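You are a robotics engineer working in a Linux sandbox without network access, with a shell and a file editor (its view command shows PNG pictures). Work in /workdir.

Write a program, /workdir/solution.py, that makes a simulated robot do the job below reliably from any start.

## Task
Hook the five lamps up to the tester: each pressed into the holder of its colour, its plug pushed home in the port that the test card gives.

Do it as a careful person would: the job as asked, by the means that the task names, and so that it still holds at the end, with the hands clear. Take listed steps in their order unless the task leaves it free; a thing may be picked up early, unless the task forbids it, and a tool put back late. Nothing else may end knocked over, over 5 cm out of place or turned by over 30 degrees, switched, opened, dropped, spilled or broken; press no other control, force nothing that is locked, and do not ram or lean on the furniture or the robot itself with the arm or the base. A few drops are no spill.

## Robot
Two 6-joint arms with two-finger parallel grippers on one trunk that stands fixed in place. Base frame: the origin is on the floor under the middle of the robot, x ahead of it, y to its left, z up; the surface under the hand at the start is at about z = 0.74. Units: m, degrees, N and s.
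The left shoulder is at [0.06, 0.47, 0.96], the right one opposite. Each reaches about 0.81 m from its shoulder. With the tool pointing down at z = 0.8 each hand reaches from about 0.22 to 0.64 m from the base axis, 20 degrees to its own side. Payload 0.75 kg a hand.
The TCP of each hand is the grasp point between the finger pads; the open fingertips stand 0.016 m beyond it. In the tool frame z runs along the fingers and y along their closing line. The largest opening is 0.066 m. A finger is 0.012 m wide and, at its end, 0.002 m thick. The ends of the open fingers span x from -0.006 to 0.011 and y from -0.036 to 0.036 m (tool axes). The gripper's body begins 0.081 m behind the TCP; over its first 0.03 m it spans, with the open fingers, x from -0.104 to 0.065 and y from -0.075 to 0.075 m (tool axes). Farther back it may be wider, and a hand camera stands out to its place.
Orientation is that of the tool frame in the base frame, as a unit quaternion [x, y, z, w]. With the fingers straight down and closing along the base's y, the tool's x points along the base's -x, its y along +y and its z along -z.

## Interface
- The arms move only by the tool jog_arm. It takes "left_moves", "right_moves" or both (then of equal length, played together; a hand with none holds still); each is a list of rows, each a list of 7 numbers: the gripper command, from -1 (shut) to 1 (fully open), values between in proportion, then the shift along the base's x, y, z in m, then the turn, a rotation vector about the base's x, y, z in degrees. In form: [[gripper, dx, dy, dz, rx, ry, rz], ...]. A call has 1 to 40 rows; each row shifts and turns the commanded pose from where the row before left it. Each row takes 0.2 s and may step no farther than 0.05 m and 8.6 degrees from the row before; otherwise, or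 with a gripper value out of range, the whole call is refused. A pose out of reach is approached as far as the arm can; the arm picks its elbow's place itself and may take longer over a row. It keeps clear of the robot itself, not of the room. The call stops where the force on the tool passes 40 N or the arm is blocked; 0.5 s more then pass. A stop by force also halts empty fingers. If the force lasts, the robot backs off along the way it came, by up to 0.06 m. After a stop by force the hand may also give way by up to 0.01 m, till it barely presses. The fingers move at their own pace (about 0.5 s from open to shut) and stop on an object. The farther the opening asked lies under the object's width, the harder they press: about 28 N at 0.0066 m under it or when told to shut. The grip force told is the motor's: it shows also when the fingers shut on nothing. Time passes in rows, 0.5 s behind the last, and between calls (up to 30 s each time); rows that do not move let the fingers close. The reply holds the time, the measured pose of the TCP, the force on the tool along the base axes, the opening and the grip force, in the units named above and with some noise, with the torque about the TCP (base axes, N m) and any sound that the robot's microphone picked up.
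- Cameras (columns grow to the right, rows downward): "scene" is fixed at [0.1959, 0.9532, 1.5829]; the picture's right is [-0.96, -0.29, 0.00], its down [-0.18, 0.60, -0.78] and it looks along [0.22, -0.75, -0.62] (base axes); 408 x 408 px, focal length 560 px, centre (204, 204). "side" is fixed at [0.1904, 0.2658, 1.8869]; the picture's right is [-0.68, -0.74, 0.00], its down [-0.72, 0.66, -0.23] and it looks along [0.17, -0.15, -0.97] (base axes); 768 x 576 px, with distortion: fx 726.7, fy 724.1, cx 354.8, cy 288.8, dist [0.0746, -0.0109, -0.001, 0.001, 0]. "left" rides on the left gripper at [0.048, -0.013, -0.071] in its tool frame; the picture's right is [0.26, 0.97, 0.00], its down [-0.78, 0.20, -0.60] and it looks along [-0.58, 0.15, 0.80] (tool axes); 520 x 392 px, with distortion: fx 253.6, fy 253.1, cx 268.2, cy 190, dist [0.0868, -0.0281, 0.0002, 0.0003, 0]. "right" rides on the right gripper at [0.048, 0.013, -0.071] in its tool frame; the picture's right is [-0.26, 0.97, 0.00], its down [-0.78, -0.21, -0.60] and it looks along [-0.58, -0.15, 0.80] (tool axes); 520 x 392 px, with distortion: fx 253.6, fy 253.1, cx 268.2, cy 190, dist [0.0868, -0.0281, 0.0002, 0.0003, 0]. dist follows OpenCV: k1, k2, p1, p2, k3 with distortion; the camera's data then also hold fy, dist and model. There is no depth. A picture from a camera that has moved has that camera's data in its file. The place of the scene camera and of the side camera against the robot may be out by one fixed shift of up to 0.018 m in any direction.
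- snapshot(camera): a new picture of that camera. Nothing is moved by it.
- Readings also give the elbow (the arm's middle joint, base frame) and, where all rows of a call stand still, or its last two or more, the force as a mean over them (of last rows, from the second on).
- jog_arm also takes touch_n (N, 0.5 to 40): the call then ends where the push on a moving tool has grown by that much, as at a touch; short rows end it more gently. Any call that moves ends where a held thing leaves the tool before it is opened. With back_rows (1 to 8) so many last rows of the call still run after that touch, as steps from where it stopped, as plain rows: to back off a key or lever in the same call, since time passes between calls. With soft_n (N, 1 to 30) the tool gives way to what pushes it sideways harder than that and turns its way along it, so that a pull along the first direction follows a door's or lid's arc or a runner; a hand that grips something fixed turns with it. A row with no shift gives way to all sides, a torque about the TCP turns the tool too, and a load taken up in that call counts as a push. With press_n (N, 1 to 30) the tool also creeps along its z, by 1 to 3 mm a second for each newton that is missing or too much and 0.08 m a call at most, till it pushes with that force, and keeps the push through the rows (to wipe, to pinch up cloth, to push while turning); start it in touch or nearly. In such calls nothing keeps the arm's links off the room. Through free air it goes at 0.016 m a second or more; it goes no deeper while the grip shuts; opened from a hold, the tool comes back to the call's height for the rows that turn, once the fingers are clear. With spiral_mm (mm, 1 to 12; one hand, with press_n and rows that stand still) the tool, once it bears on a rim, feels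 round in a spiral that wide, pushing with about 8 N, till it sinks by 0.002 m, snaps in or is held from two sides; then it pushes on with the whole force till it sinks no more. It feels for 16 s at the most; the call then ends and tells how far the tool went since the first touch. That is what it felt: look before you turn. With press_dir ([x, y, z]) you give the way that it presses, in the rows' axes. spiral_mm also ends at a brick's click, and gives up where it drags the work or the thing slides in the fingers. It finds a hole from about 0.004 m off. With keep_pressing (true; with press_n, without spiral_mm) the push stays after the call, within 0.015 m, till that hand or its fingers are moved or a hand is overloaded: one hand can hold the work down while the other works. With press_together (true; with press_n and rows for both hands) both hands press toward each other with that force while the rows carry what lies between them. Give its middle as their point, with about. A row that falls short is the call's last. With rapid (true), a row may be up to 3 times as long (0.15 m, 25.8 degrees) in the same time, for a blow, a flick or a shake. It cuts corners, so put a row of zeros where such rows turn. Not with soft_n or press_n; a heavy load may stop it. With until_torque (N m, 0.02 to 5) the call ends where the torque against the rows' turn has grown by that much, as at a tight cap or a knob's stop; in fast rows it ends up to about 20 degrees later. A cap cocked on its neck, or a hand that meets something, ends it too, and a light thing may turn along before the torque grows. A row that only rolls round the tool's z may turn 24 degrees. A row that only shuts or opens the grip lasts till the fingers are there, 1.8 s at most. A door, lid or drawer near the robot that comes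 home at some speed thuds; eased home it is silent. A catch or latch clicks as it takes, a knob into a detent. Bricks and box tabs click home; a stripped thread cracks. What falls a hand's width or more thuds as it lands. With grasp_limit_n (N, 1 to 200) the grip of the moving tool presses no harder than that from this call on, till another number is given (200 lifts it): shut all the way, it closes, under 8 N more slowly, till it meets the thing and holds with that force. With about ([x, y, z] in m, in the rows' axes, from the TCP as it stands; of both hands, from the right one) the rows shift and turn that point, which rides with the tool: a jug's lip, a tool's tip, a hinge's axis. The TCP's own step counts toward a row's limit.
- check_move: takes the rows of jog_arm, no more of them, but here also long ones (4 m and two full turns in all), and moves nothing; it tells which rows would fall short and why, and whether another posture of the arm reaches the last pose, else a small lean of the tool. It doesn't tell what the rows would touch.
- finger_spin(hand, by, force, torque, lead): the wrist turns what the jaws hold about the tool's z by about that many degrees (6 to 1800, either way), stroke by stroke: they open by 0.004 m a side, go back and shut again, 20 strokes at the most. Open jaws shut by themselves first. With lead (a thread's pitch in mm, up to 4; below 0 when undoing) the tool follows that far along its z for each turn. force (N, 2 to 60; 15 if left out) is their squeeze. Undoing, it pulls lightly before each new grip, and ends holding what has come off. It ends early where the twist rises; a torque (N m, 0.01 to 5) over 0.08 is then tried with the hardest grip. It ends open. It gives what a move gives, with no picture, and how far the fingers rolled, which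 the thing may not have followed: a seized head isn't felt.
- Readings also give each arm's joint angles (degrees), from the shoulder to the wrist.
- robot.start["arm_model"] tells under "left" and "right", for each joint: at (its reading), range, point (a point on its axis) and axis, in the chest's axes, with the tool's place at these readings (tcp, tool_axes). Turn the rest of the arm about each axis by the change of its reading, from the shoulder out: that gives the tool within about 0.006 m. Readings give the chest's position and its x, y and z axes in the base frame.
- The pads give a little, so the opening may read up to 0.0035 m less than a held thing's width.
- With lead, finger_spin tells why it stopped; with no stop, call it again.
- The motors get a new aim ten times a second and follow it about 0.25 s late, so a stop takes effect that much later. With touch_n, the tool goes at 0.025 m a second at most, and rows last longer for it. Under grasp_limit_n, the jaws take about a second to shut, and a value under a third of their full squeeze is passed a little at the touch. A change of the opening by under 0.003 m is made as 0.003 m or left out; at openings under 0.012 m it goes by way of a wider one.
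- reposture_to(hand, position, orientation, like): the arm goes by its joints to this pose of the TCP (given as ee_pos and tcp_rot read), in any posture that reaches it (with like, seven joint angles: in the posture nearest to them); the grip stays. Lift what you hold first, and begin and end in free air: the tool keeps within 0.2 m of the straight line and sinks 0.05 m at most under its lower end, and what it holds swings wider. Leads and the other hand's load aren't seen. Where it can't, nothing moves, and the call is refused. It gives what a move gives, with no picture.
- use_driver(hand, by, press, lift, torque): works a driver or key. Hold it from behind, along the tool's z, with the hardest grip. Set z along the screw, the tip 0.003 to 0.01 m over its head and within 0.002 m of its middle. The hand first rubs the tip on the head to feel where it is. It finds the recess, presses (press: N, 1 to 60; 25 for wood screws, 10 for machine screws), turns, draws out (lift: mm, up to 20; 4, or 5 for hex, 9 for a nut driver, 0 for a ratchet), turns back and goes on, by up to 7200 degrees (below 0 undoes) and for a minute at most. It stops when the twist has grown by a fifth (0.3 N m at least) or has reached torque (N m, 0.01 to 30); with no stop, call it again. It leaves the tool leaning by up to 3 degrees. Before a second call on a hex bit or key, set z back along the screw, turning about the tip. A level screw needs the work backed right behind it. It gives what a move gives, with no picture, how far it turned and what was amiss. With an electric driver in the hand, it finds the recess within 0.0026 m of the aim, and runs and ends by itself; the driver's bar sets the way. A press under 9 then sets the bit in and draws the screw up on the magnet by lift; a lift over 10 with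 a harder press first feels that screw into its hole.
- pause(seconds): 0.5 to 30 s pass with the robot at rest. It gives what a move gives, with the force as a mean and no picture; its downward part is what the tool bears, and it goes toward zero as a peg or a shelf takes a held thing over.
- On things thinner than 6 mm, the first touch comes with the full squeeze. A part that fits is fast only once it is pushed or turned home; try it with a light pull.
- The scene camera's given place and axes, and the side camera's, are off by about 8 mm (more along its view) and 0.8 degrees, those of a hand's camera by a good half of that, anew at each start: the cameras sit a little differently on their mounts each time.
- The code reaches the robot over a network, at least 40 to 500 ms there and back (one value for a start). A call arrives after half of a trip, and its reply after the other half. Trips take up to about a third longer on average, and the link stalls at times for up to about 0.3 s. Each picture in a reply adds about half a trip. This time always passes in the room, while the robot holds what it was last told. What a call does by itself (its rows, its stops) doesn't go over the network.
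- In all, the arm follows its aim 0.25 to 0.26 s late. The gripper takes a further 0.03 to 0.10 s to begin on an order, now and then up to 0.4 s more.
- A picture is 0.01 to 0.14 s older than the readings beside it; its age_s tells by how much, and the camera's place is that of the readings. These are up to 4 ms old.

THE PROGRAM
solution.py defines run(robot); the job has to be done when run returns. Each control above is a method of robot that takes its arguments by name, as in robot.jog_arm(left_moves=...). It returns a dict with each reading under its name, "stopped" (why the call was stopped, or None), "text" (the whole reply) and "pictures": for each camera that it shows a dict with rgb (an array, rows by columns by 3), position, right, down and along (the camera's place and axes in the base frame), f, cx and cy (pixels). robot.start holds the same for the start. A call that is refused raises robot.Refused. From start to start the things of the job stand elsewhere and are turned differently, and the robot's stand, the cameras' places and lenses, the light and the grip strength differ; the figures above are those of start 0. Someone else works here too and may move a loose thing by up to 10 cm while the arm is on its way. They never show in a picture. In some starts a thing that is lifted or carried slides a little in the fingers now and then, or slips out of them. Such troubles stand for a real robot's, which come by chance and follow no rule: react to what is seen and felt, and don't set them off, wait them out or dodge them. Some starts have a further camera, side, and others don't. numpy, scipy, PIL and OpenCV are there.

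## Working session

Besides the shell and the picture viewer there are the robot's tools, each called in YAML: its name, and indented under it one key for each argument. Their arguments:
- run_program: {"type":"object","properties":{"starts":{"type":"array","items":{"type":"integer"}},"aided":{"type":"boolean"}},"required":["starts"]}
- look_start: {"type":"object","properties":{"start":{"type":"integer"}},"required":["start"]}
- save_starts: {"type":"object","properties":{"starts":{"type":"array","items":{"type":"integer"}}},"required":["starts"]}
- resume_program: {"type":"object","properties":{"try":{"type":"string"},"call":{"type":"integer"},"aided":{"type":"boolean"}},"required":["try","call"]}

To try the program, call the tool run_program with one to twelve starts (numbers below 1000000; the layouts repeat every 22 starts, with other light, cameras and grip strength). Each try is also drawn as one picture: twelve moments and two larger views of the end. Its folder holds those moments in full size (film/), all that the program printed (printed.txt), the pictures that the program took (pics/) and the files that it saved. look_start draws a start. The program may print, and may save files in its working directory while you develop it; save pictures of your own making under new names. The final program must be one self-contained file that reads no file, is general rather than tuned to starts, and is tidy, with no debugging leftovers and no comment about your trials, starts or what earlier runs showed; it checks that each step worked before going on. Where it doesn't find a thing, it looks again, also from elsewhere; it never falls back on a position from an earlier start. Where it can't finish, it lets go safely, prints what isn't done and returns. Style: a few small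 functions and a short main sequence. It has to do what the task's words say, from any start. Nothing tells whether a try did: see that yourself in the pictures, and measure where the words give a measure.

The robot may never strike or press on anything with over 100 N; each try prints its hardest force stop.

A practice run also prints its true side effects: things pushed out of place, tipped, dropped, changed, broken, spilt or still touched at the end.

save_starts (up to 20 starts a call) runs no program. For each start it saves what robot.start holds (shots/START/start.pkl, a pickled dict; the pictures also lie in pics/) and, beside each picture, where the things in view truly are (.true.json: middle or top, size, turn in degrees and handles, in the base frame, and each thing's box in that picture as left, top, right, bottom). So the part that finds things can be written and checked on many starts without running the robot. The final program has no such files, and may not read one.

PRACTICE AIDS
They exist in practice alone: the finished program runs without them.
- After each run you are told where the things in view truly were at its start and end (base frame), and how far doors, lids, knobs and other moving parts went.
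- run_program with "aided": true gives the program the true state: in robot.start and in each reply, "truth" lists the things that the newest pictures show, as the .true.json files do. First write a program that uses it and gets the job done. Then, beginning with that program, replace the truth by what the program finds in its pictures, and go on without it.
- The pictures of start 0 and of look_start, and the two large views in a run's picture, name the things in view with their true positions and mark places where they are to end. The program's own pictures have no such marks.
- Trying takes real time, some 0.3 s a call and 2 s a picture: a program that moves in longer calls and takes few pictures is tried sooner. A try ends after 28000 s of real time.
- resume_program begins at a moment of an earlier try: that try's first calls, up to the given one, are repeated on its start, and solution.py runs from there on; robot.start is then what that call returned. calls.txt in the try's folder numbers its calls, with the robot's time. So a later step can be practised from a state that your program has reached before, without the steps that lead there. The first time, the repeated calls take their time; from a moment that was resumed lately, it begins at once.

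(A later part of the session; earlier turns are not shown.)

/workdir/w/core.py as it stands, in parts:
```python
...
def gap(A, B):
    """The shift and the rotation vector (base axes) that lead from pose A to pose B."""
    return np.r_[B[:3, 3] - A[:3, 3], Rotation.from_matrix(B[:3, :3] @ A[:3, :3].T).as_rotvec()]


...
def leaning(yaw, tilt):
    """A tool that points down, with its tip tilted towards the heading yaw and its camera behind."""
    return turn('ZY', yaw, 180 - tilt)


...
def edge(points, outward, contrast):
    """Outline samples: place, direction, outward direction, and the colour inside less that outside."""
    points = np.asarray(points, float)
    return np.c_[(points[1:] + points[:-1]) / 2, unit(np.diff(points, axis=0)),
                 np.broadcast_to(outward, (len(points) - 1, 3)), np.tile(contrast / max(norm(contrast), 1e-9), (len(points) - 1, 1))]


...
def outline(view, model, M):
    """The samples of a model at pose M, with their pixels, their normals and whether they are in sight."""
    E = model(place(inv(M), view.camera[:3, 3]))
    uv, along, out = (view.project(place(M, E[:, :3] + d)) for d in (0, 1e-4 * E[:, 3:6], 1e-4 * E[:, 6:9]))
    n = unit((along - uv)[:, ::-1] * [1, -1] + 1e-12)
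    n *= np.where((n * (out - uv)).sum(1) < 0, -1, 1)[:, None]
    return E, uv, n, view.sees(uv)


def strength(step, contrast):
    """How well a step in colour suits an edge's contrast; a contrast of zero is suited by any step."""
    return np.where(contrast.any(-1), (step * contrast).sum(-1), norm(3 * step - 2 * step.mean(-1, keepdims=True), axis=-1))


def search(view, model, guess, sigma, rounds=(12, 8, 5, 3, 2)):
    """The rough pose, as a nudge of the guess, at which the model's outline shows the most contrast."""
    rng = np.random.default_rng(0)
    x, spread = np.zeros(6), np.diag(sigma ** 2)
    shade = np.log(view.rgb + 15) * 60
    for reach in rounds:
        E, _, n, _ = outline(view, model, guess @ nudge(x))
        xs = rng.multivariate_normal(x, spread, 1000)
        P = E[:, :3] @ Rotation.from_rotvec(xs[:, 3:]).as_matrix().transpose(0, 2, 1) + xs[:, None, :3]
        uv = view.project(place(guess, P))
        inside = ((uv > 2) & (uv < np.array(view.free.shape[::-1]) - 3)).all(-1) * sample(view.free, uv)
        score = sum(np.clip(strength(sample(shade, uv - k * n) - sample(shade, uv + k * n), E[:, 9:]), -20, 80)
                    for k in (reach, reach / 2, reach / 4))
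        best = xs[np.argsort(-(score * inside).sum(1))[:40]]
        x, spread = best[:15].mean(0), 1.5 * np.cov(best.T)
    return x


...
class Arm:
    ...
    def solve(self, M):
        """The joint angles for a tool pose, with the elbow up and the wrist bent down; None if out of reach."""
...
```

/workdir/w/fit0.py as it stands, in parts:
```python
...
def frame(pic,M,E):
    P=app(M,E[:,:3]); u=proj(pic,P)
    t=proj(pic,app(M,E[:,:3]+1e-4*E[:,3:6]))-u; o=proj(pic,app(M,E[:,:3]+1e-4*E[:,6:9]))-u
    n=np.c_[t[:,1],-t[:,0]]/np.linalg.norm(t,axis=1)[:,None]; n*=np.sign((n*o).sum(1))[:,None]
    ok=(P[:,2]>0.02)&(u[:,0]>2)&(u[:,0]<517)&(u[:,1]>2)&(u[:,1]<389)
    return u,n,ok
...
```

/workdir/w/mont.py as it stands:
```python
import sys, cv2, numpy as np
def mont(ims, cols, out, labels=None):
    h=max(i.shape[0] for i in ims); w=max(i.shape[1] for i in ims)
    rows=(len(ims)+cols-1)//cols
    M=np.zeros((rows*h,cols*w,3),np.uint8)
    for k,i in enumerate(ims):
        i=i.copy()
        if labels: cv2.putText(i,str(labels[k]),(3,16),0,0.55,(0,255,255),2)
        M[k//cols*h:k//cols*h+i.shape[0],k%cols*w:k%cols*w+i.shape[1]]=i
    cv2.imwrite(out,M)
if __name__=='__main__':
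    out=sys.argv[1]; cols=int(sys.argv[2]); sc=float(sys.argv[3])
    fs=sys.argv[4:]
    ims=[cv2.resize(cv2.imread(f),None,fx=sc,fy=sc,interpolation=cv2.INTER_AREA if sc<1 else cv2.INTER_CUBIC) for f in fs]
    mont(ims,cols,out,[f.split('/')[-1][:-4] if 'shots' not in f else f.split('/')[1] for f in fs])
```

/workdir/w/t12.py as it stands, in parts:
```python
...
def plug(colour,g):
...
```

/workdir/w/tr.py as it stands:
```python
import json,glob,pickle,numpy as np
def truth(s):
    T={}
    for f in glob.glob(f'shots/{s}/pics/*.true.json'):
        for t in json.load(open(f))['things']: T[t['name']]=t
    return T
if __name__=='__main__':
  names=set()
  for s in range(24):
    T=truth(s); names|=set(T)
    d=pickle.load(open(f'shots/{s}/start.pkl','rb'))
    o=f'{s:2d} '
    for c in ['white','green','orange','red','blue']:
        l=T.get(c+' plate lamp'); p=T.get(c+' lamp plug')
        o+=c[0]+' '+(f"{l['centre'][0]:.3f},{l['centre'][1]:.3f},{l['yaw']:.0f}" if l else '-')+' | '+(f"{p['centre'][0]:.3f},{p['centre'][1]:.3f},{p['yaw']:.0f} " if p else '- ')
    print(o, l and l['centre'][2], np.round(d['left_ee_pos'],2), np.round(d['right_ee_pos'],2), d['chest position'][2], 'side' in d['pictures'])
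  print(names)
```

resume_program:
  try: "007_start19"
  call: 30
  aided: true

```text
start 19: the program ran to its end; ended at 53 s after 52 calls; force stops 0; side effects: none; picture: runs/015_start19/film.png
truly, at the start (base frame, m): orange lamp lead middle [0.378, 0.119, 0.747]; orange plate lamp middle [0.514, 0.155, 0.774], turned -97.0 degrees; orange lamp plug middle [0.322, -0.025, 0.746], turned -98.0 degrees; red lamp lead middle [0.383, -0.247, 0.747]; red plate lamp middle [0.536, -0.272, 0.774], turned -90.0 degrees; red lamp plug middle [0.311, -0.126, 0.746], turned -97.0 degrees; white lamp lead middle [0.361, 0.275, 0.747]; white plate lamp middle [0.526, 0.264, 0.774], turned -97.0 degrees; white lamp plug middle [0.238, 0.206, 0.746], turned 56.0 degrees; blue lamp lead middle [0.37, -0.319, 0.747]; blue plate lamp middle [0.536, -0.327, 0.774], turned -90.0 degrees; blue lamp plug middle [0.256, -0.236, 0.746], turned 123.0 degrees; green lamp lead middle [0.365, 0.202, 0.747]; green plate lamp middle [0.52, 0.209, 0.774], turned -97.0 degrees; green lamp plug middle [0.28, 0.091, 0.746], turned -89.0 degrees; lamp tester middle [0.504, -0.041, 0.768], turned -102.0 degrees
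truly, at the end (base frame, m): orange lamp lead middle [0.378, 0.119, 0.747]; orange plate lamp middle [0.514, 0.155, 0.774], turned -97.0 degrees; orange lamp plug middle [0.322, -0.025, 0.746], turned -98.0 degrees; red lamp lead middle [0.382, -0.247, 0.747]; red plate lamp middle [0.535, -0.273, 0.774], turned -93.0 degrees; red lamp plug middle [0.311, -0.126, 0.746], turned -83.0 degrees; white lamp lead middle [0.361, 0.275, 0.747]; white plate lamp middle [0.526, 0.264, 0.774], turned -97.0 degrees; white lamp plug middle [0.238, 0.206, 0.746], turned 56.0 degrees; blue lamp lead middle [0.376, -0.188, 0.766]; blue plate lamp middle [0.495, -0.088, 0.807], turned -65.0 degrees; blue lamp plug middle [0.257, -0.232, 0.746], turned -156.0 degrees; green lamp lead middle [0.365, 0.202, 0.747]; green plate lamp middle [0.52, 0.209, 0.774], turned -97.0 degrees; green lamp plug middle [0.28, 0.091, 0.746], turned -89.0 degrees; fixings packet middle [0.335, 0.42, 0.75], turned -4.0 degrees
```

```bash
cd /workdir; python3 - <<'E'
import pickle
o=pickle.load(open('runs/015_start19/body.pkl','rb'))
print([(h,t) for y,z,h,t,s in o[:10]])
for i in range(0,50,10): print(o[i][:2],[(s[-1][2] if len(s)==1 and s[0][0] and 'body' in s[0][1] else str(s[0][1:]) if s else '-') for y,z,h,t,s in o[i:i+10]])
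E
```

```text
[(0, 0), (0, 15), (0, 30), (0, -15), (90, 0), (90, 30), (45, 30), (150, 0), (150, 30), (-60, 20)]
(-0.2, 0.76) [0.206, 0.263, 0.275, 0.192, 0.223, 0.252, "(' the shoulder)', 0.322)", 0.221, 0.199, 0.263]
(0.0, 0.76) [0.206, 0.261, 0.275, 0.192, 0.223, 0.252, 0.268, 0.222, 0.199, 0.262]
(-0.35, 0.76) [0.206, 0.263, 0.276, 0.192, 0.224, 0.252, 0.269, 0.222, 0.198, 0.263]
(-0.2, 0.86) ['-', '-', '-', '-', '-', '-', '-', '-', '-', '-']
(-0.2, 0.95) ['-', '-', '-', '-', '-', '-', '-', '-', '-', '-']
```

```bash
cd /workdir
cp w/core.py w/core_old.py
cat > w/p1_see.py <<'E'
"""Hooks five lamps up to the tester: each lamp into the holder of its colour, then its plug into the port on the card.

Everything is found with the hand cameras and measured anew by the hand that works on it, because the arms'
readings are only good locally. Poses are 4 x 4 matrices in the base frame. A lamp's or plug's own frame has
its origin where the pin leaves the body, and the pin points along x; a socket's frame is that of the thing at home in it.
"""
import itertools

import cv2
import numpy as np
from scipy.optimize import linear_sum_assignment
from scipy.spatial.transform import Rotation

X, Y, Z = np.eye(3)
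inv, norm = np.linalg.inv, np.linalg.norm

TABLE, RACK_TOP, TESTER_TOP = 0.74, 0.762, 0.795
PITCH = 0.0488
PAINT = {'orange': np.array([245, 150, 35.]), 'red': np.array([200, 40, 40.]), 'white': np.array([225, 232, 235.]),
         'blue': np.array([40, 90, 215.]), 'green': np.array([40, 160, 70.])}
CASE, TABLE_TOP = np.array([85, 98, 118.]), np.array([190, 185, 165.])
DARK, ANY = -np.ones(3), np.zeros(3)


# ---------------------------------------------------------------- geometry

def pose(p=(0, 0, 0), R=np.eye(3)):
    M = np.eye(4)
    M[:3, :3], M[:3, 3] = R, p
    return M


def turn(axes, *degrees):
    return pose(R=Rotation.from_euler(axes, np.squeeze(degrees), degrees=True).as_matrix())


def nudge(x):
    return pose(x[:3], Rotation.from_rotvec(x[3:]).as_matrix())


def gap(A, B):
    """The shift and the rotation vector (base axes) that lead from pose A to pose B."""
    return np.r_[B[:3, 3] - A[:3, 3], Rotation.from_matrix(B[:3, :3] @ A[:3, :3].T).as_rotvec()]


def apart(A, B):
    return norm(A[:3, 3] - B[:3, 3])


def place(M, points):
    return np.asarray(points) @ M[:3, :3].T + M[:3, 3]


def unit(v):
    return v / np.maximum(norm(v, axis=-1, keepdims=True), 1e-12)


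def heading(v):
    return np.degrees(np.arctan2(v[1], v[0]))


def grid(*axes):
    return np.stack(np.meshgrid(*axes, indexing='ij'), -1)


def ramp(value, zero, one):
    return np.clip((value - zero) / (one - zero), 0, 1)


def leaning(yaw, tilt):
    """A tool that points down, with its tip tilted towards the heading yaw and its camera behind."""
    return turn('ZY', yaw, 180 - tilt)


def pointing(p, axis):
    """The pose at p whose x lies along the axis and whose y is level."""
    side = unit(np.cross(Z if abs(axis[2]) < 0.7 else X, axis))
    return pose(p, np.c_[axis, side, np.cross(axis, side)])


# ---------------------------------------------------------------- pictures

def sample(image, uv):
    flat = np.ascontiguousarray(uv, np.float32).reshape(-1, 2)
    rows = np.resize(flat, (len(flat) // 1000 + 1, 1000, 2))
    values = cv2.remap(image, rows, None, cv2.INTER_LINEAR, borderMode=cv2.BORDER_REPLICATE)
    return values.reshape(-1, *image.shape[2:])[:len(flat)].reshape(uv.shape[:-1] + image.shape[2:])


def tint(colour):
    return PAINT[colour] - (TABLE_TOP if colour == 'white' else PAINT[colour].mean())


def likeness(rgb, colour):
    """How much colours look like a paint, like 'black' or like the tester's 'case', from 0 to 1."""
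    grey = rgb.mean(-1)
    hue = rgb - grey[..., None]
    richness = norm(hue, axis=-1) / (grey + 5)
    if colour == 'black':
        return ramp(rgb.max(-1), 90, 50)
    if colour == 'case':
        return ramp((rgb[..., 2] - rgb[..., 0]) / (grey + 5), 0.08, 0.2) * ramp(richness, 0.55, 0.4) * ramp(grey, 185, 155)
    if colour == 'white':
        return ramp(richness, 0.25, 0.15) * ramp(grey, 85, 125)
    return ramp(unit(hue) @ unit(tint(colour)), 0.9, 0.96) * ramp(richness, 0.4, 0.8)


class View:
    """A hand camera's picture, with the camera's pose and the part of it that the fingers leave free."""

    def __init__(self, picture, camera):
        self.rgb = cv2.GaussianBlur(picture['rgb'].astype(np.float32), (0, 0), 0.7)
        self.camera, self.eye = camera, camera[:3, 3]
        self.f = np.array([picture['f'], picture.get('fy', picture['f'])])
        self.centre = np.array([picture['cx'], picture['cy']])
        self.dist = np.array(picture.get('dist', np.zeros(5)), float)
        self.free = np.ones(self.rgb.shape[:2], np.float32)
        self.free[:3] = self.free[-3:] = self.free[:, :3] = self.free[:, -3:] = 0

    def project(self, points):
        P = place(inv(self.camera), points)
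        xy = P[..., :2] / np.maximum(P[..., 2:], 0.005)
        r2 = np.minimum((xy ** 2).sum(-1, keepdims=True), 2.5)
        k1, k2, p1, p2 = self.dist[:4]
        return (xy * (1 + k1 * r2 + k2 * r2 ** 2 + 2 * (xy @ [[p2], [p1]])) + r2 * [p2, p1]) * self.f + self.centre

    def hide(self, corners):
        cv2.fillConvexPoly(self.free, cv2.convexHull(self.project(corners).round().astype(np.int32)), 0)

    def expose(self):
        self.rgb *= 190 / np.percentile(self.rgb.mean(2)[self.free > 0], 88)

    def shows(self, colour):
        """The likeness of each pixel to a colour; hidden ones get a low value."""
        return np.where(self.free > 0, likeness(self.rgb, colour), 0.2).astype(np.float32)

    def at(self, image, points):
        return sample(image, self.project(points))


# ---------------------------------------------------------------- fitting outlines

def edge(points, outward, contrast):
    """Outline samples: place, direction, outward direction, and the colour inside less that outside."""
    n = len(points) - 1
    return np.c_[(points[1:] + points[:-1]) / 2, unit(np.diff(points, axis=0)), np.broadcast_to(outward, (n, 3)), np.tile(unit(contrast), (n, 1))]


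def line(a, b, outward, n, contrast):
    return edge(np.linspace(a, b, n + 1), outward, contrast)


def arc(centre, radius, a, b, n, contrast, span=180, outward=None):
    t = np.radians(np.linspace(-span, span, n + 1))
    d = np.outer(np.cos(t), a) + np.outer(np.sin(t), b)
    return edge(centre + radius / np.cos((t[1] - t[0]) / 2) * d, d[1:] + d[:-1] if outward is None else outward, contrast)


def outline(view, model, M):
    """The samples of a model at pose M, with their pixels, their normals and whether they are in sight."""
    E = model(place(inv(M), view.eye))
    uv, along, out = (view.project(place(M, E[:, :3] + d)) for d in (0, 1e-4 * E[:, 3:6], 1e-4 * E[:, 6:9]))
    n = unit((along - uv)[:, ::-1] * [1, -1])
    n *= np.where((n * (out - uv)).sum(1) < 0, -1, 1)[:, None]
    return E, uv, n, sample(view.free, uv) > 0.9


def strength(step, contrast):
    """How well a step in colour suits an edge's contrast; a contrast of zero is suited by any step."""
    return np.where(contrast.any(-1), (step * contrast).sum(-1), norm(3 * step - 2 * step.mean(-1, keepdims=True), axis=-1))


def search(view, model, guess, sigma):
    """The rough pose, as a nudge of the guess, at which the model's outline shows the most contrast."""
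    rng = np.random.default_rng(0)
    x, spread = np.zeros(6), np.diag(sigma ** 2)
    shade = np.log(view.rgb + 15) * 60
    size = norm(sigma[:3]) * view.f[0] / apart(view.camera, guess)
    for reach in np.geomspace(np.clip(size / 2, 3, 12), 2, 5):
        E, _, n, _ = outline(view, model, guess @ nudge(x))
        xs = rng.multivariate_normal(x, spread, 800)
        uv = view.project(place(guess, E[:, :3] @ Rotation.from_rotvec(xs[:, 3:]).as_matrix().transpose(0, 2, 1) + xs[:, None, :3]))
        score = sum(np.clip(strength(sample(shade, uv - k * n) - sample(shade, uv + k * n), E[:, 9:]), -20, 60) for k in (reach, reach / 3))
        best = xs[np.argsort(-(score * sample(view.free, uv)).sum(1))[:40]]
        x, spread = best[:15].mean(0), 1.5 * np.cov(best.T)
    return x


def nearest_edges(view, uv, n, contrast, reach):
    """How far along its normal each sample's edge lies in the picture (pixels), and how steep it is."""
    s = np.arange(-reach - 1, reach + 1.01, 0.5)
    profile = sample(view.rgb, uv[:, None] + s[:, None] * n[:, None])
    slope = strength(profile[:, :-2] - profile[:, 2:], contrast[:, None])
    a, b, c = slope[:, :-2], slope[:, 1:-1], slope[:, 2:]
    merit = np.where((b >= a) & (b > c), np.minimum(b, 40) * np.exp(-0.5 * (s[2:-2] / reach) ** 2), 0)
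    k, i = np.arange(len(uv)), merit.argmax(1)
    a, b, c = a[k, i], b[k, i], c[k, i]
    return s[2:-2][i] + 0.25 * (a - c) / np.minimum(a - 2 * b + c, -1e-6), b * (merit.max(1) > 0)


def refine(view, model, guess, sigma, x):
    """Draws the outline to the nearest edges. Gives the nudge and how many samples found theirs, of how many in sight."""
    for reach in (5, 3, 2, 2):
        E, uv, n, seen = outline(view, model, guess @ nudge(x))
        offset, slope = nearest_edges(view, uv, n, E[:, 9:], reach)
        found = uv + offset[:, None] * n
        trust = np.minimum(slope / 25, 1) * (seen & (slope > 5))

        def miss(x):
            return ((view.project(place(guess @ nudge(x), E[:, :3])) - found) * n).sum(1)

        for _ in range(3):
            r = miss(x)
            J = np.stack([(miss(x + d) - r) / 1e-5 for d in 1e-5 * np.eye(6)], 1)
            w = trust / (1 + (5 * r / reach) ** 2)
            x = x - np.linalg.solve(J.T @ (J * w[:, None]) + np.diag(sigma ** -2), J.T @ (w * r) + x / sigma ** 2)
    return x, int(((trust > 0) & (abs(miss(x)) < 1.2)).sum()), int(seen.sum())


def fit(view, model, guess, sigma, least=0.5):
    """Lays a model's outline on the picture's edges; sigma is the doubt about the guess (mm and degrees, in its own axes).
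    Gives the pose, or None if less than that share of the outline finds an edge."""
    sigma = np.r_[np.divide(sigma[:3], 1000), np.radians(sigma[3:])]
    results = [refine(view, model, guess, sigma, x) for x in (np.zeros(6), search(view, model, guess, sigma))]
    x, hits, seen = max(results, key=lambda result: result[1] - norm(result[0] / sigma) ** 2)
    return guess @ nudge(x) if hits >= max(least * seen, 20) else None


def finger_model(opening, origin):
    parts = []
    for s in (-1, 1):
        a, b = np.array([[0.0085, s * (opening / 2 + 0.0006), 0.016], [-0.0016, s * (opening / 2 + 0.0003), 0.0152]]) - origin
        parts += [line(a, b, [0, -s, 1], 8, DARK), line(a, a + [0.0059, s * 0.0136, -0.03], X, 25, DARK),
                  line(b, b + [-0.018, s * 0.005, -0.05], [-1, -s, 0], 25, DARK)]
    return lambda eye: np.vstack(parts)


# ---------------------------------------------------------------- the tester

def holder(k):
    """The k-th holder from the left in the tester's frame: the middle of its top, x to its back and y to the left."""
    return pose([0.0005, (2 - k) * PITCH, 0]) @ turn('Y', 90)


def port(k):
    return pose([-0.055, (2 - k) * PITCH, -0.0304])


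def tester_model(colours):
    parts = [line([-0.057, -0.125, -0.055], [-0.057, 0.125, -0.055], [-1, 0, -1], 60, DARK),
             line([0.0545, -0.125, 0], [0.0545, 0.125, 0], [1, 0, 1], 30, DARK)]
    for k, colour in enumerate(colours):
        parts += [arc(holder(k)[:3, 3], 0.0184, X, Y, 28, PAINT[colour] - CASE), arc(holder(k)[:3, 3], 0.0041, X, Y, 8, DARK)]
    ports = [arc(port(k)[:3, 3], radius, Y, Z, 12, shade) for k in range(5) for radius, shade in ((0.00306, DARK), (0.00417, -DARK))]

    def model(eye):
        ends = [line([-0.05, s * 0.1302, 0], [0.05, s * 0.1302, 0], s * Y, 12, DARK) for s in (-1, 1) if s * eye[1] < 0.12]
        return np.vstack(parts + ends + (ports if eye[0] < -0.1 and eye[2] < 0.15 else []))
    return model


def disc_points(k):
    return arc(holder(k)[:3, 3], 0.013, X, Y, 6, ANY)[:, :3]


def spot_tester(view, colours=None):
    """The pose at which five discs in a row show on the case, and their colours; None if there is none."""
    paints = {colour: view.shows(colour) for colour in PAINT}
    discs = [paints[colour] for colour in colours] if colours else [np.max(list(paints.values()), 0)] * 5
    case, between = view.shows('case'), grid([-0.017, 0.017], PITCH * np.arange(-2.5, 3), [0]).reshape(-1, 3)
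    spots = grid(np.arange(0.28, 0.72, 0.004), np.arange(-0.36, 0.36, 0.004), [TESTER_TOP]).reshape(-1, 1, 3)
    spots = spots[view.at(cv2.blur(case, (25, 25)), spots)[:, 0] > 0.15]
    best, M = 0.25, None
    for yaw in range(-45, 46, 3) if len(spots) else ():
        R = turn('Z', yaw)
        rings = np.array([view.at(discs[k], spots + place(R, disc_points(k))).mean(1) for k in range(5)])
        score = np.sqrt(rings.mean(0) * rings.min(0)) * view.at(case, spots + place(R, between)).mean(1)
        if score.max() > best:
            best, M = score.max(), pose(spots[score.argmax(), 0]) @ R
    if M is None or colours:
        return M, colours
    match = np.array([[view.at(paints[colour], place(M, disc_points(k))).mean() for colour in PAINT] for k in range(5)])
    rows, order = linear_sum_assignment(-match)
    return (M, [list(PAINT)[i] for i in order]) if match[rows, order].min() > 0.45 else (None, None)


# ---------------------------------------------------------------- lamps and plugs

class Thing:
    """A lamp or a plug. PAINTED, BLACK and their surroundings are points with z towards the camera."""

    def __init__(self, colour):
        self.colour, self.name = colour, f'{colour} {type(self).__name__.lower()}'
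        self.pose = None

    def looks(self, view, spots, axis, paint, black):
        """How well the picture suits this thing with its painted part at each of the spots."""
        towards = view.eye - spots
        up = unit(towards - np.outer(towards @ axis, axis))
        frames = np.stack([np.broadcast_to(axis, up.shape), np.cross(up, axis), up], 1)

        def mean(image, points):
            return view.at(image, spots[:, None] + (points - self.MIDDLE).reshape(-1, 3) @ frames).mean(1)
        around = 1 - mean(black, self.BY_PAINTED) if self.colour == 'white' else 1 - 0.7 * mean(paint, self.BY_PAINTED)
        return mean(paint, self.PAINTED) ** 2 * mean(black, self.BLACK) * (1 - 0.8 * mean(black, self.BY_BLACK)) * around ** 2

    def candidates(self, view, allowed):
        """The likeliest poses of this thing in the picture, with their scores, best first."""
        paint, black, found = view.shows(self.colour), view.shows('black'), []
        for level, axes in self.RESTS:
            spots = grid(np.arange(0.15, 0.75, 0.002), np.arange(-0.58, 0.58, 0.002), [level])[:, :, 0]
            by_black = cv2.dilate(view.at(black, spots), np.ones((25, 25))) > 0.6
            spots = spots[by_black & (view.at(cv2.blur(paint, (3, 3)), spots) > 0.55)]
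            spots = spots[allowed(spots, level)]
            if len(spots):
                scores = np.array([self.looks(view, spots, axis, paint, black) for axis in axes])
                for _ in range(3):
                    a, i = np.unravel_index(scores.argmax(), scores.shape)
                    found.append((scores[a, i], pointing(spots[i], axes[a]) @ pose(-self.MIDDLE)))
                    scores[:, norm(spots - spots[i], axis=1) < 0.02] = 0
        return sorted((item for item in found if item[0] > 0.25), key=lambda item: -item[0])

    def measure(self, view, guess, sigma, least=0.5):
        """This thing's pose near the guess, or None if its outline or its colour doesn't show there."""
        M = fit(view, self.model, guess, sigma, least)
        painted = M is not None and likeness(view.at(view.rgb, place(M, self.MIDDLE + np.outer([-0.004, 0, 0.004], X))), self.colour).max() > 0.3
        return M if painted else None


LEVEL_AXES = [turn('Z', yaw)[:3, 0] for yaw in range(0, 360, 12)]


class Lamp(Thing):
    MIDDLE = -0.029 * X
    PAINTED = grid([-0.033, -0.028], [-0.004, 0, 0.004], [0.005])
    BY_PAINTED = np.r_[grid([-0.034, -0.027], [-0.016, 0.016], [0]).reshape(-1, 3), [[-0.047, 0, 0]]]
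    BLACK = grid([-0.015, -0.009, -0.004], [-0.006, 0, 0.006], [0.009])
    BY_BLACK = grid([-0.015, -0.006], [-0.016, 0.016], [0])
    RESTS = [(RACK_TOP + 0.029, [-Z]), (TESTER_TOP + 0.029, [-Z]), (TABLE + 0.0105, LEVEL_AXES), (TESTER_TOP + 0.0105, LEVEL_AXES)]

    def model(self, eye):
        body, dome, neck, crown = 0.0105, 0.0098, -0.0222 * X, -0.0279 * X
        a = unit(eye * [0, 1, 1])
        b, half = np.cross(a, X), np.arccos(min(body / norm(eye[1:]), 1))
        parts = [arc(0 * X, body, a, b, 20, DARK, np.degrees(half), a + X), arc(neck, dome, a, b, 20, PAINT[self.colour], np.degrees(half), a + X)]
        for s in (-1, 1):
            d = a * np.cos(half) + s * b * np.sin(half)
            parts += [line(body * d, body * d + neck, d, 12, DARK), line(dome * d + neck, dome * d + crown, d, 4, tint(self.colour))]
        e = eye - crown
        k = min(dome / norm(e), 0.9)
        return np.vstack(parts + [arc(crown + k * k * e, dome * np.sqrt(1 - k * k), np.cross(unit(e), b), b, 24, tint(self.colour), 85)])


class Plug(Thing):
    MIDDLE = -0.013 * X
    PAINTED = grid([-0.021, -0.016, -0.01, -0.005], [-0.003, 0.003], [0.004])
    BY_PAINTED = np.r_[grid([-0.02, -0.013, -0.006], [-0.013, 0.013], [0]).reshape(-1, 3), [[0.015, 0, 0], [0.019, 0, 0]]]
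    BLACK = np.r_[grid([-0.031, -0.034], [-0.0015, 0.0015], [0.001]).reshape(-1, 3), [[-0.039, 0, 0], [-0.043, 0, 0]]]
    BY_BLACK = grid([-0.04, -0.033], [-0.009, 0.009], [0])
    RESTS = [(TABLE + 0.006, LEVEL_AXES), (TESTER_TOP + 0.006, LEVEL_AXES)]

    def model(self, eye):
        half, rounding, pin, paint = np.array([0.012, 0.005, 0.005]), 0.001, 0.00225, ANY if self.colour == 'white' else tint(self.colour)
        eye, parts = eye - self.MIDDLE, []
        for d, corner in itertools.product(np.eye(3), itertools.product((-1, 1), repeat=3)):
            if d @ corner > 0 and (1 - d) @ (eye * corner > half) == 1:
                middle = (1 - d) * corner * half
                out = unit(np.cross(d, eye - middle))
                middle += rounding * out * np.sign(out @ middle)
                parts.append(line(middle - half * d, middle + half * d, middle, 16 if d[0] else 7, paint))
        up = unit(eye * [0, 1, 1])
        side = np.cross(X, up)
        for d in (side, -side):
            parts += [line(-0.013 * X + 0.0041 * d, -0.023 * X + 0.00275 * d, d, 10, DARK), line(0.013 * X + pin * d, 0.0205 * X + pin * d, d, 6, ANY)]
        parts.append(arc(0.0205 * X, pin, np.cross(unit(eye - 0.0205 * X), side), side, 6, ANY, 80))
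        if eye[0] < -0.013:
            parts.append(arc(-0.013 * X, 0.0041, up, side, 10, -PAINT[self.colour], 80, up + X))
        E = np.vstack(parts)
        spans = np.sort((np.array([-half, half])[:, None] - eye) / (E[:, :3] - eye + 1e-12), axis=0)
        E[:, :3] += self.MIDDLE
        return E[spans[0].max(1) > np.minimum(spans[1].min(1), 1)]
E
cat > w/old.py <<'E'
"""load old pickled views (core_old.View) as new Views"""
import sys,pickle,numpy as np
sys.path.insert(0,'/workdir/w')
import core_old
class U(pickle.Unpickler):
    def find_class(s,m,n): return getattr(core_old,n) if m=='core' else super().find_class(m,n)
def hide_fingers(v,tool,opening,place):
    y=opening/2-0.001
    for s in (-1,1):
        for hull in ([[0.0095,y,0.017],[-0.003,y,0.017],[-0.03,y+0.007,-0.06],[0.0095,y+0.004,0.017],[0.0185,y+0.024,-0.03],[0,y+0.024,-0.06]],
                     [[0.017,y+0.02,-0.027],[0.017,y+0.06,-0.027],[-0.03,y+0.007,-0.06],[-0.03,y+0.06,-0.04]]):
            v.hide(place(tool,np.array(hull)*[1,s,1]))
def load(path,P):
    out=[]
    for tag,o,T,op in U(open(f'/workdir/runs/{path}/views.pkl','rb')).load():
        v=P.View(dict(rgb=o.raw,f=o.f[0],fy=o.f[1],cx=o.centre[0],cy=o.centre[1],dist=o.dist),o.camera); v.tool=o.tool; v.raw=o.raw; v.tag=tag; v.T=T
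        hide_fingers(v,o.tool,op,P.place); v.expose(); out.append(v)
    return out
E
cat > w/t17.py <<'E'
import p1_see as P, old, time, os
from p1_see import *
from mont import mont
from tr import truth
np.set_printoptions(precision=3,suppress=True,linewidth=200)
ims=[]
for f,i in (('014_start10',6),('014_start14',3),('011_start19',2),('011_start19',5),('008_start19',13),('014_start4',4)):
    v=old.load(f,P)[i]
    im=(255*(v.raw[...,::-1]/255.)**.6).astype(np.uint8).copy()
    c,_=cv2.findContours((v.free<.5).astype(np.uint8),cv2.RETR_LIST,cv2.CHAIN_APPROX_NONE); cv2.drawContours(im,c,-1,(0,0,255),1); ims.append(cv2.resize(im,None,fx=.9,fy=.9))
mont(ims,3,'m2.png')
for s in (0,1,3,4,5,10,12,14,17,20):
    V=old.load(f'014_start{s}',P); o=[]
    for v in V:
        t=time.time(); M,c=spot_tester(v); 
        if M is None: o.append('-'); continue
        F=fit(v,tester_model(c),M,[6,6,8,2,2,3]); o.append(''.join(x[0] for x in c)+(' nofit' if F is None else f' {F[0,3]:.3f},{F[1,3]:.3f},{F[2,3]:.3f},{heading(F[:3,0]):.0f}'))
    print(s,o,round(time.time()-t,2))
E
cd w; python3 t17.py
```

```text
0 ['-', '-', '-', 'orwbg 0.527,0.057,0.790,-0', '-', '-', '-'] 0.57
1 ['-', '-', '-', '-', '-', '-', 'orwbg 0.509,-0.070,0.795,2'] 0.91
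3 ['-', 'orwbg 0.521,0.006,0.797,-18', '-', 'orwbg 0.528,0.001,0.795,-18', '-', '-', '-'] 0.63
4 ['-', '-', '-', '-', '-', '-', 'orwbg 0.462,-0.168,0.785,3'] 0.92
5 ['-', '-', '-', 'orwbg 0.441,-0.016,0.796,-9', '-', '-', 'orwbg 0.438,-0.017,0.792,-7'] 0.93
10 ['orwbg 0.471,-0.157,0.781,-9', '-', '-', '-', '-', '-', 'orwbg 0.495,-0.172,0.789,-8'] 0.89
12 ['-', 'orwbg 0.576,-0.165,0.796,10', '-', '-', '-', '-', '-'] 0.78
14 ['orwbg 0.505,0.055,0.789,-10', 'orwbg 0.511,0.060,0.793,-10', '-', 'orwbg 0.514,0.050,0.788,-10', '-', '-', '-'] 0.65
17 ['orwbg 0.479,0.043,0.786,9', '-', '-', 'orwbg 0.483,0.048,0.785,9', '-', '-', '-'] 0.64
20 ['-', '-', '-', '-', '-', '-', 'orwbg 0.490,-0.153,0.788,1'] 0.92
```

View /workdir/w/m2.png

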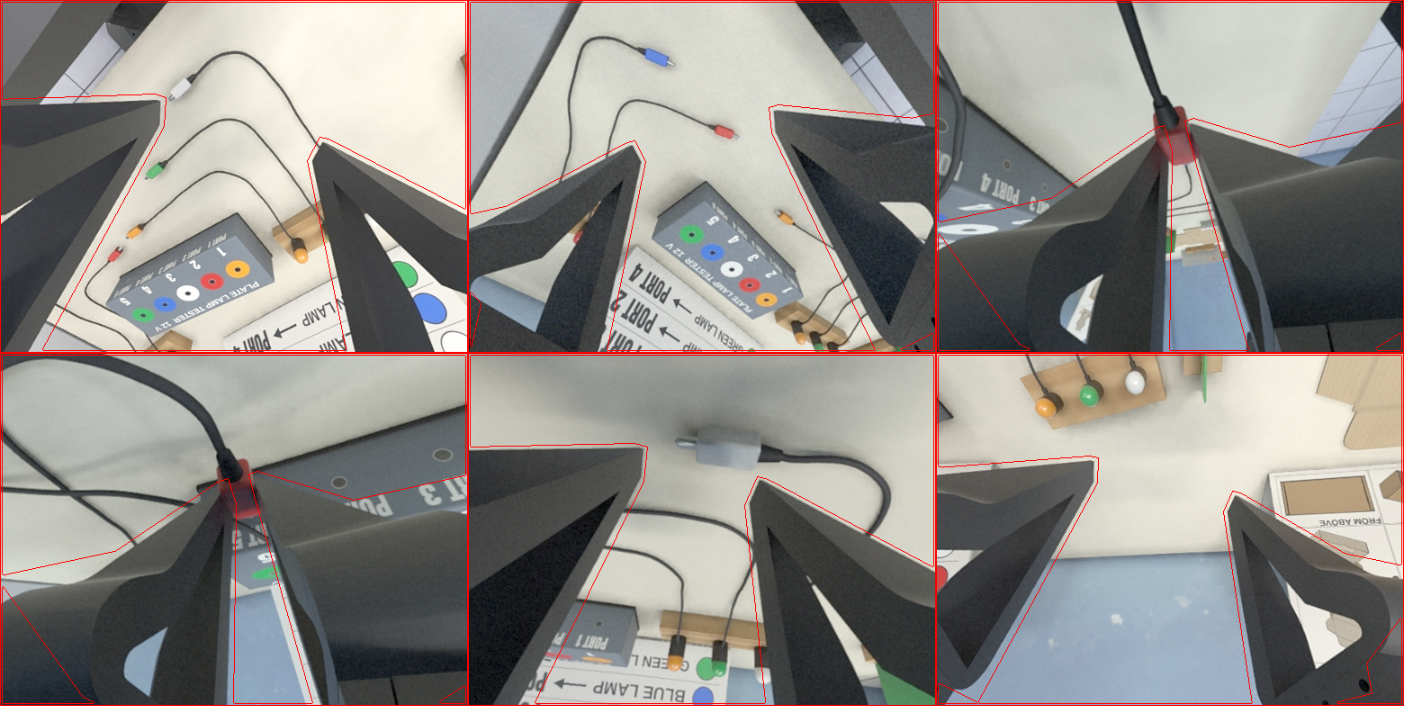

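```bash
cd /workdir; ls; ls w; wc -l w/*.py
```

```text
pics
runs
shots
solution.py
start0
w
__pycache__
core.py
core_old.py
dev.py
fit0.py
fits.pkl
kin.py
log.txt
m1.png
m19.png
m2.png
m41.png
mont.py
mounts.pkl
old.py
p1_see.py
shape.py
t10.py
t11.py
t12.py
t13.py
t14.py
t15.py
t16.py
t17.py
t2.py
t3.py
t4.py
t5.py
t6.py
t7.py
t8.py
t9.py
tr.py
v.py
vv.py
  385 w/core.py
  385 w/core_old.py
   36 w/dev.py
   69 w/fit0.py
   28 w/kin.py
   15 w/mont.py
   18 w/old.py
  381 w/p1_see.py
   22 w/shape.py
   22 w/t10.py
   22 w/t11.py
   38 w/t12.py
   10 w/t13.py
   17 w/t14.py
   14 w/t15.py
   16 w/t16.py
   18 w/t17.py
   15 w/t2.py
    6 w/t3.py
   17 w/t4.py
    8 w/t5.py
   32 w/t6.py
   39 w/t7.py
   67 w/t8.py
   25 w/t9.py
   17 w/tr.py
    7 w/v.py
    8 w/vv.py
 1737 total
```

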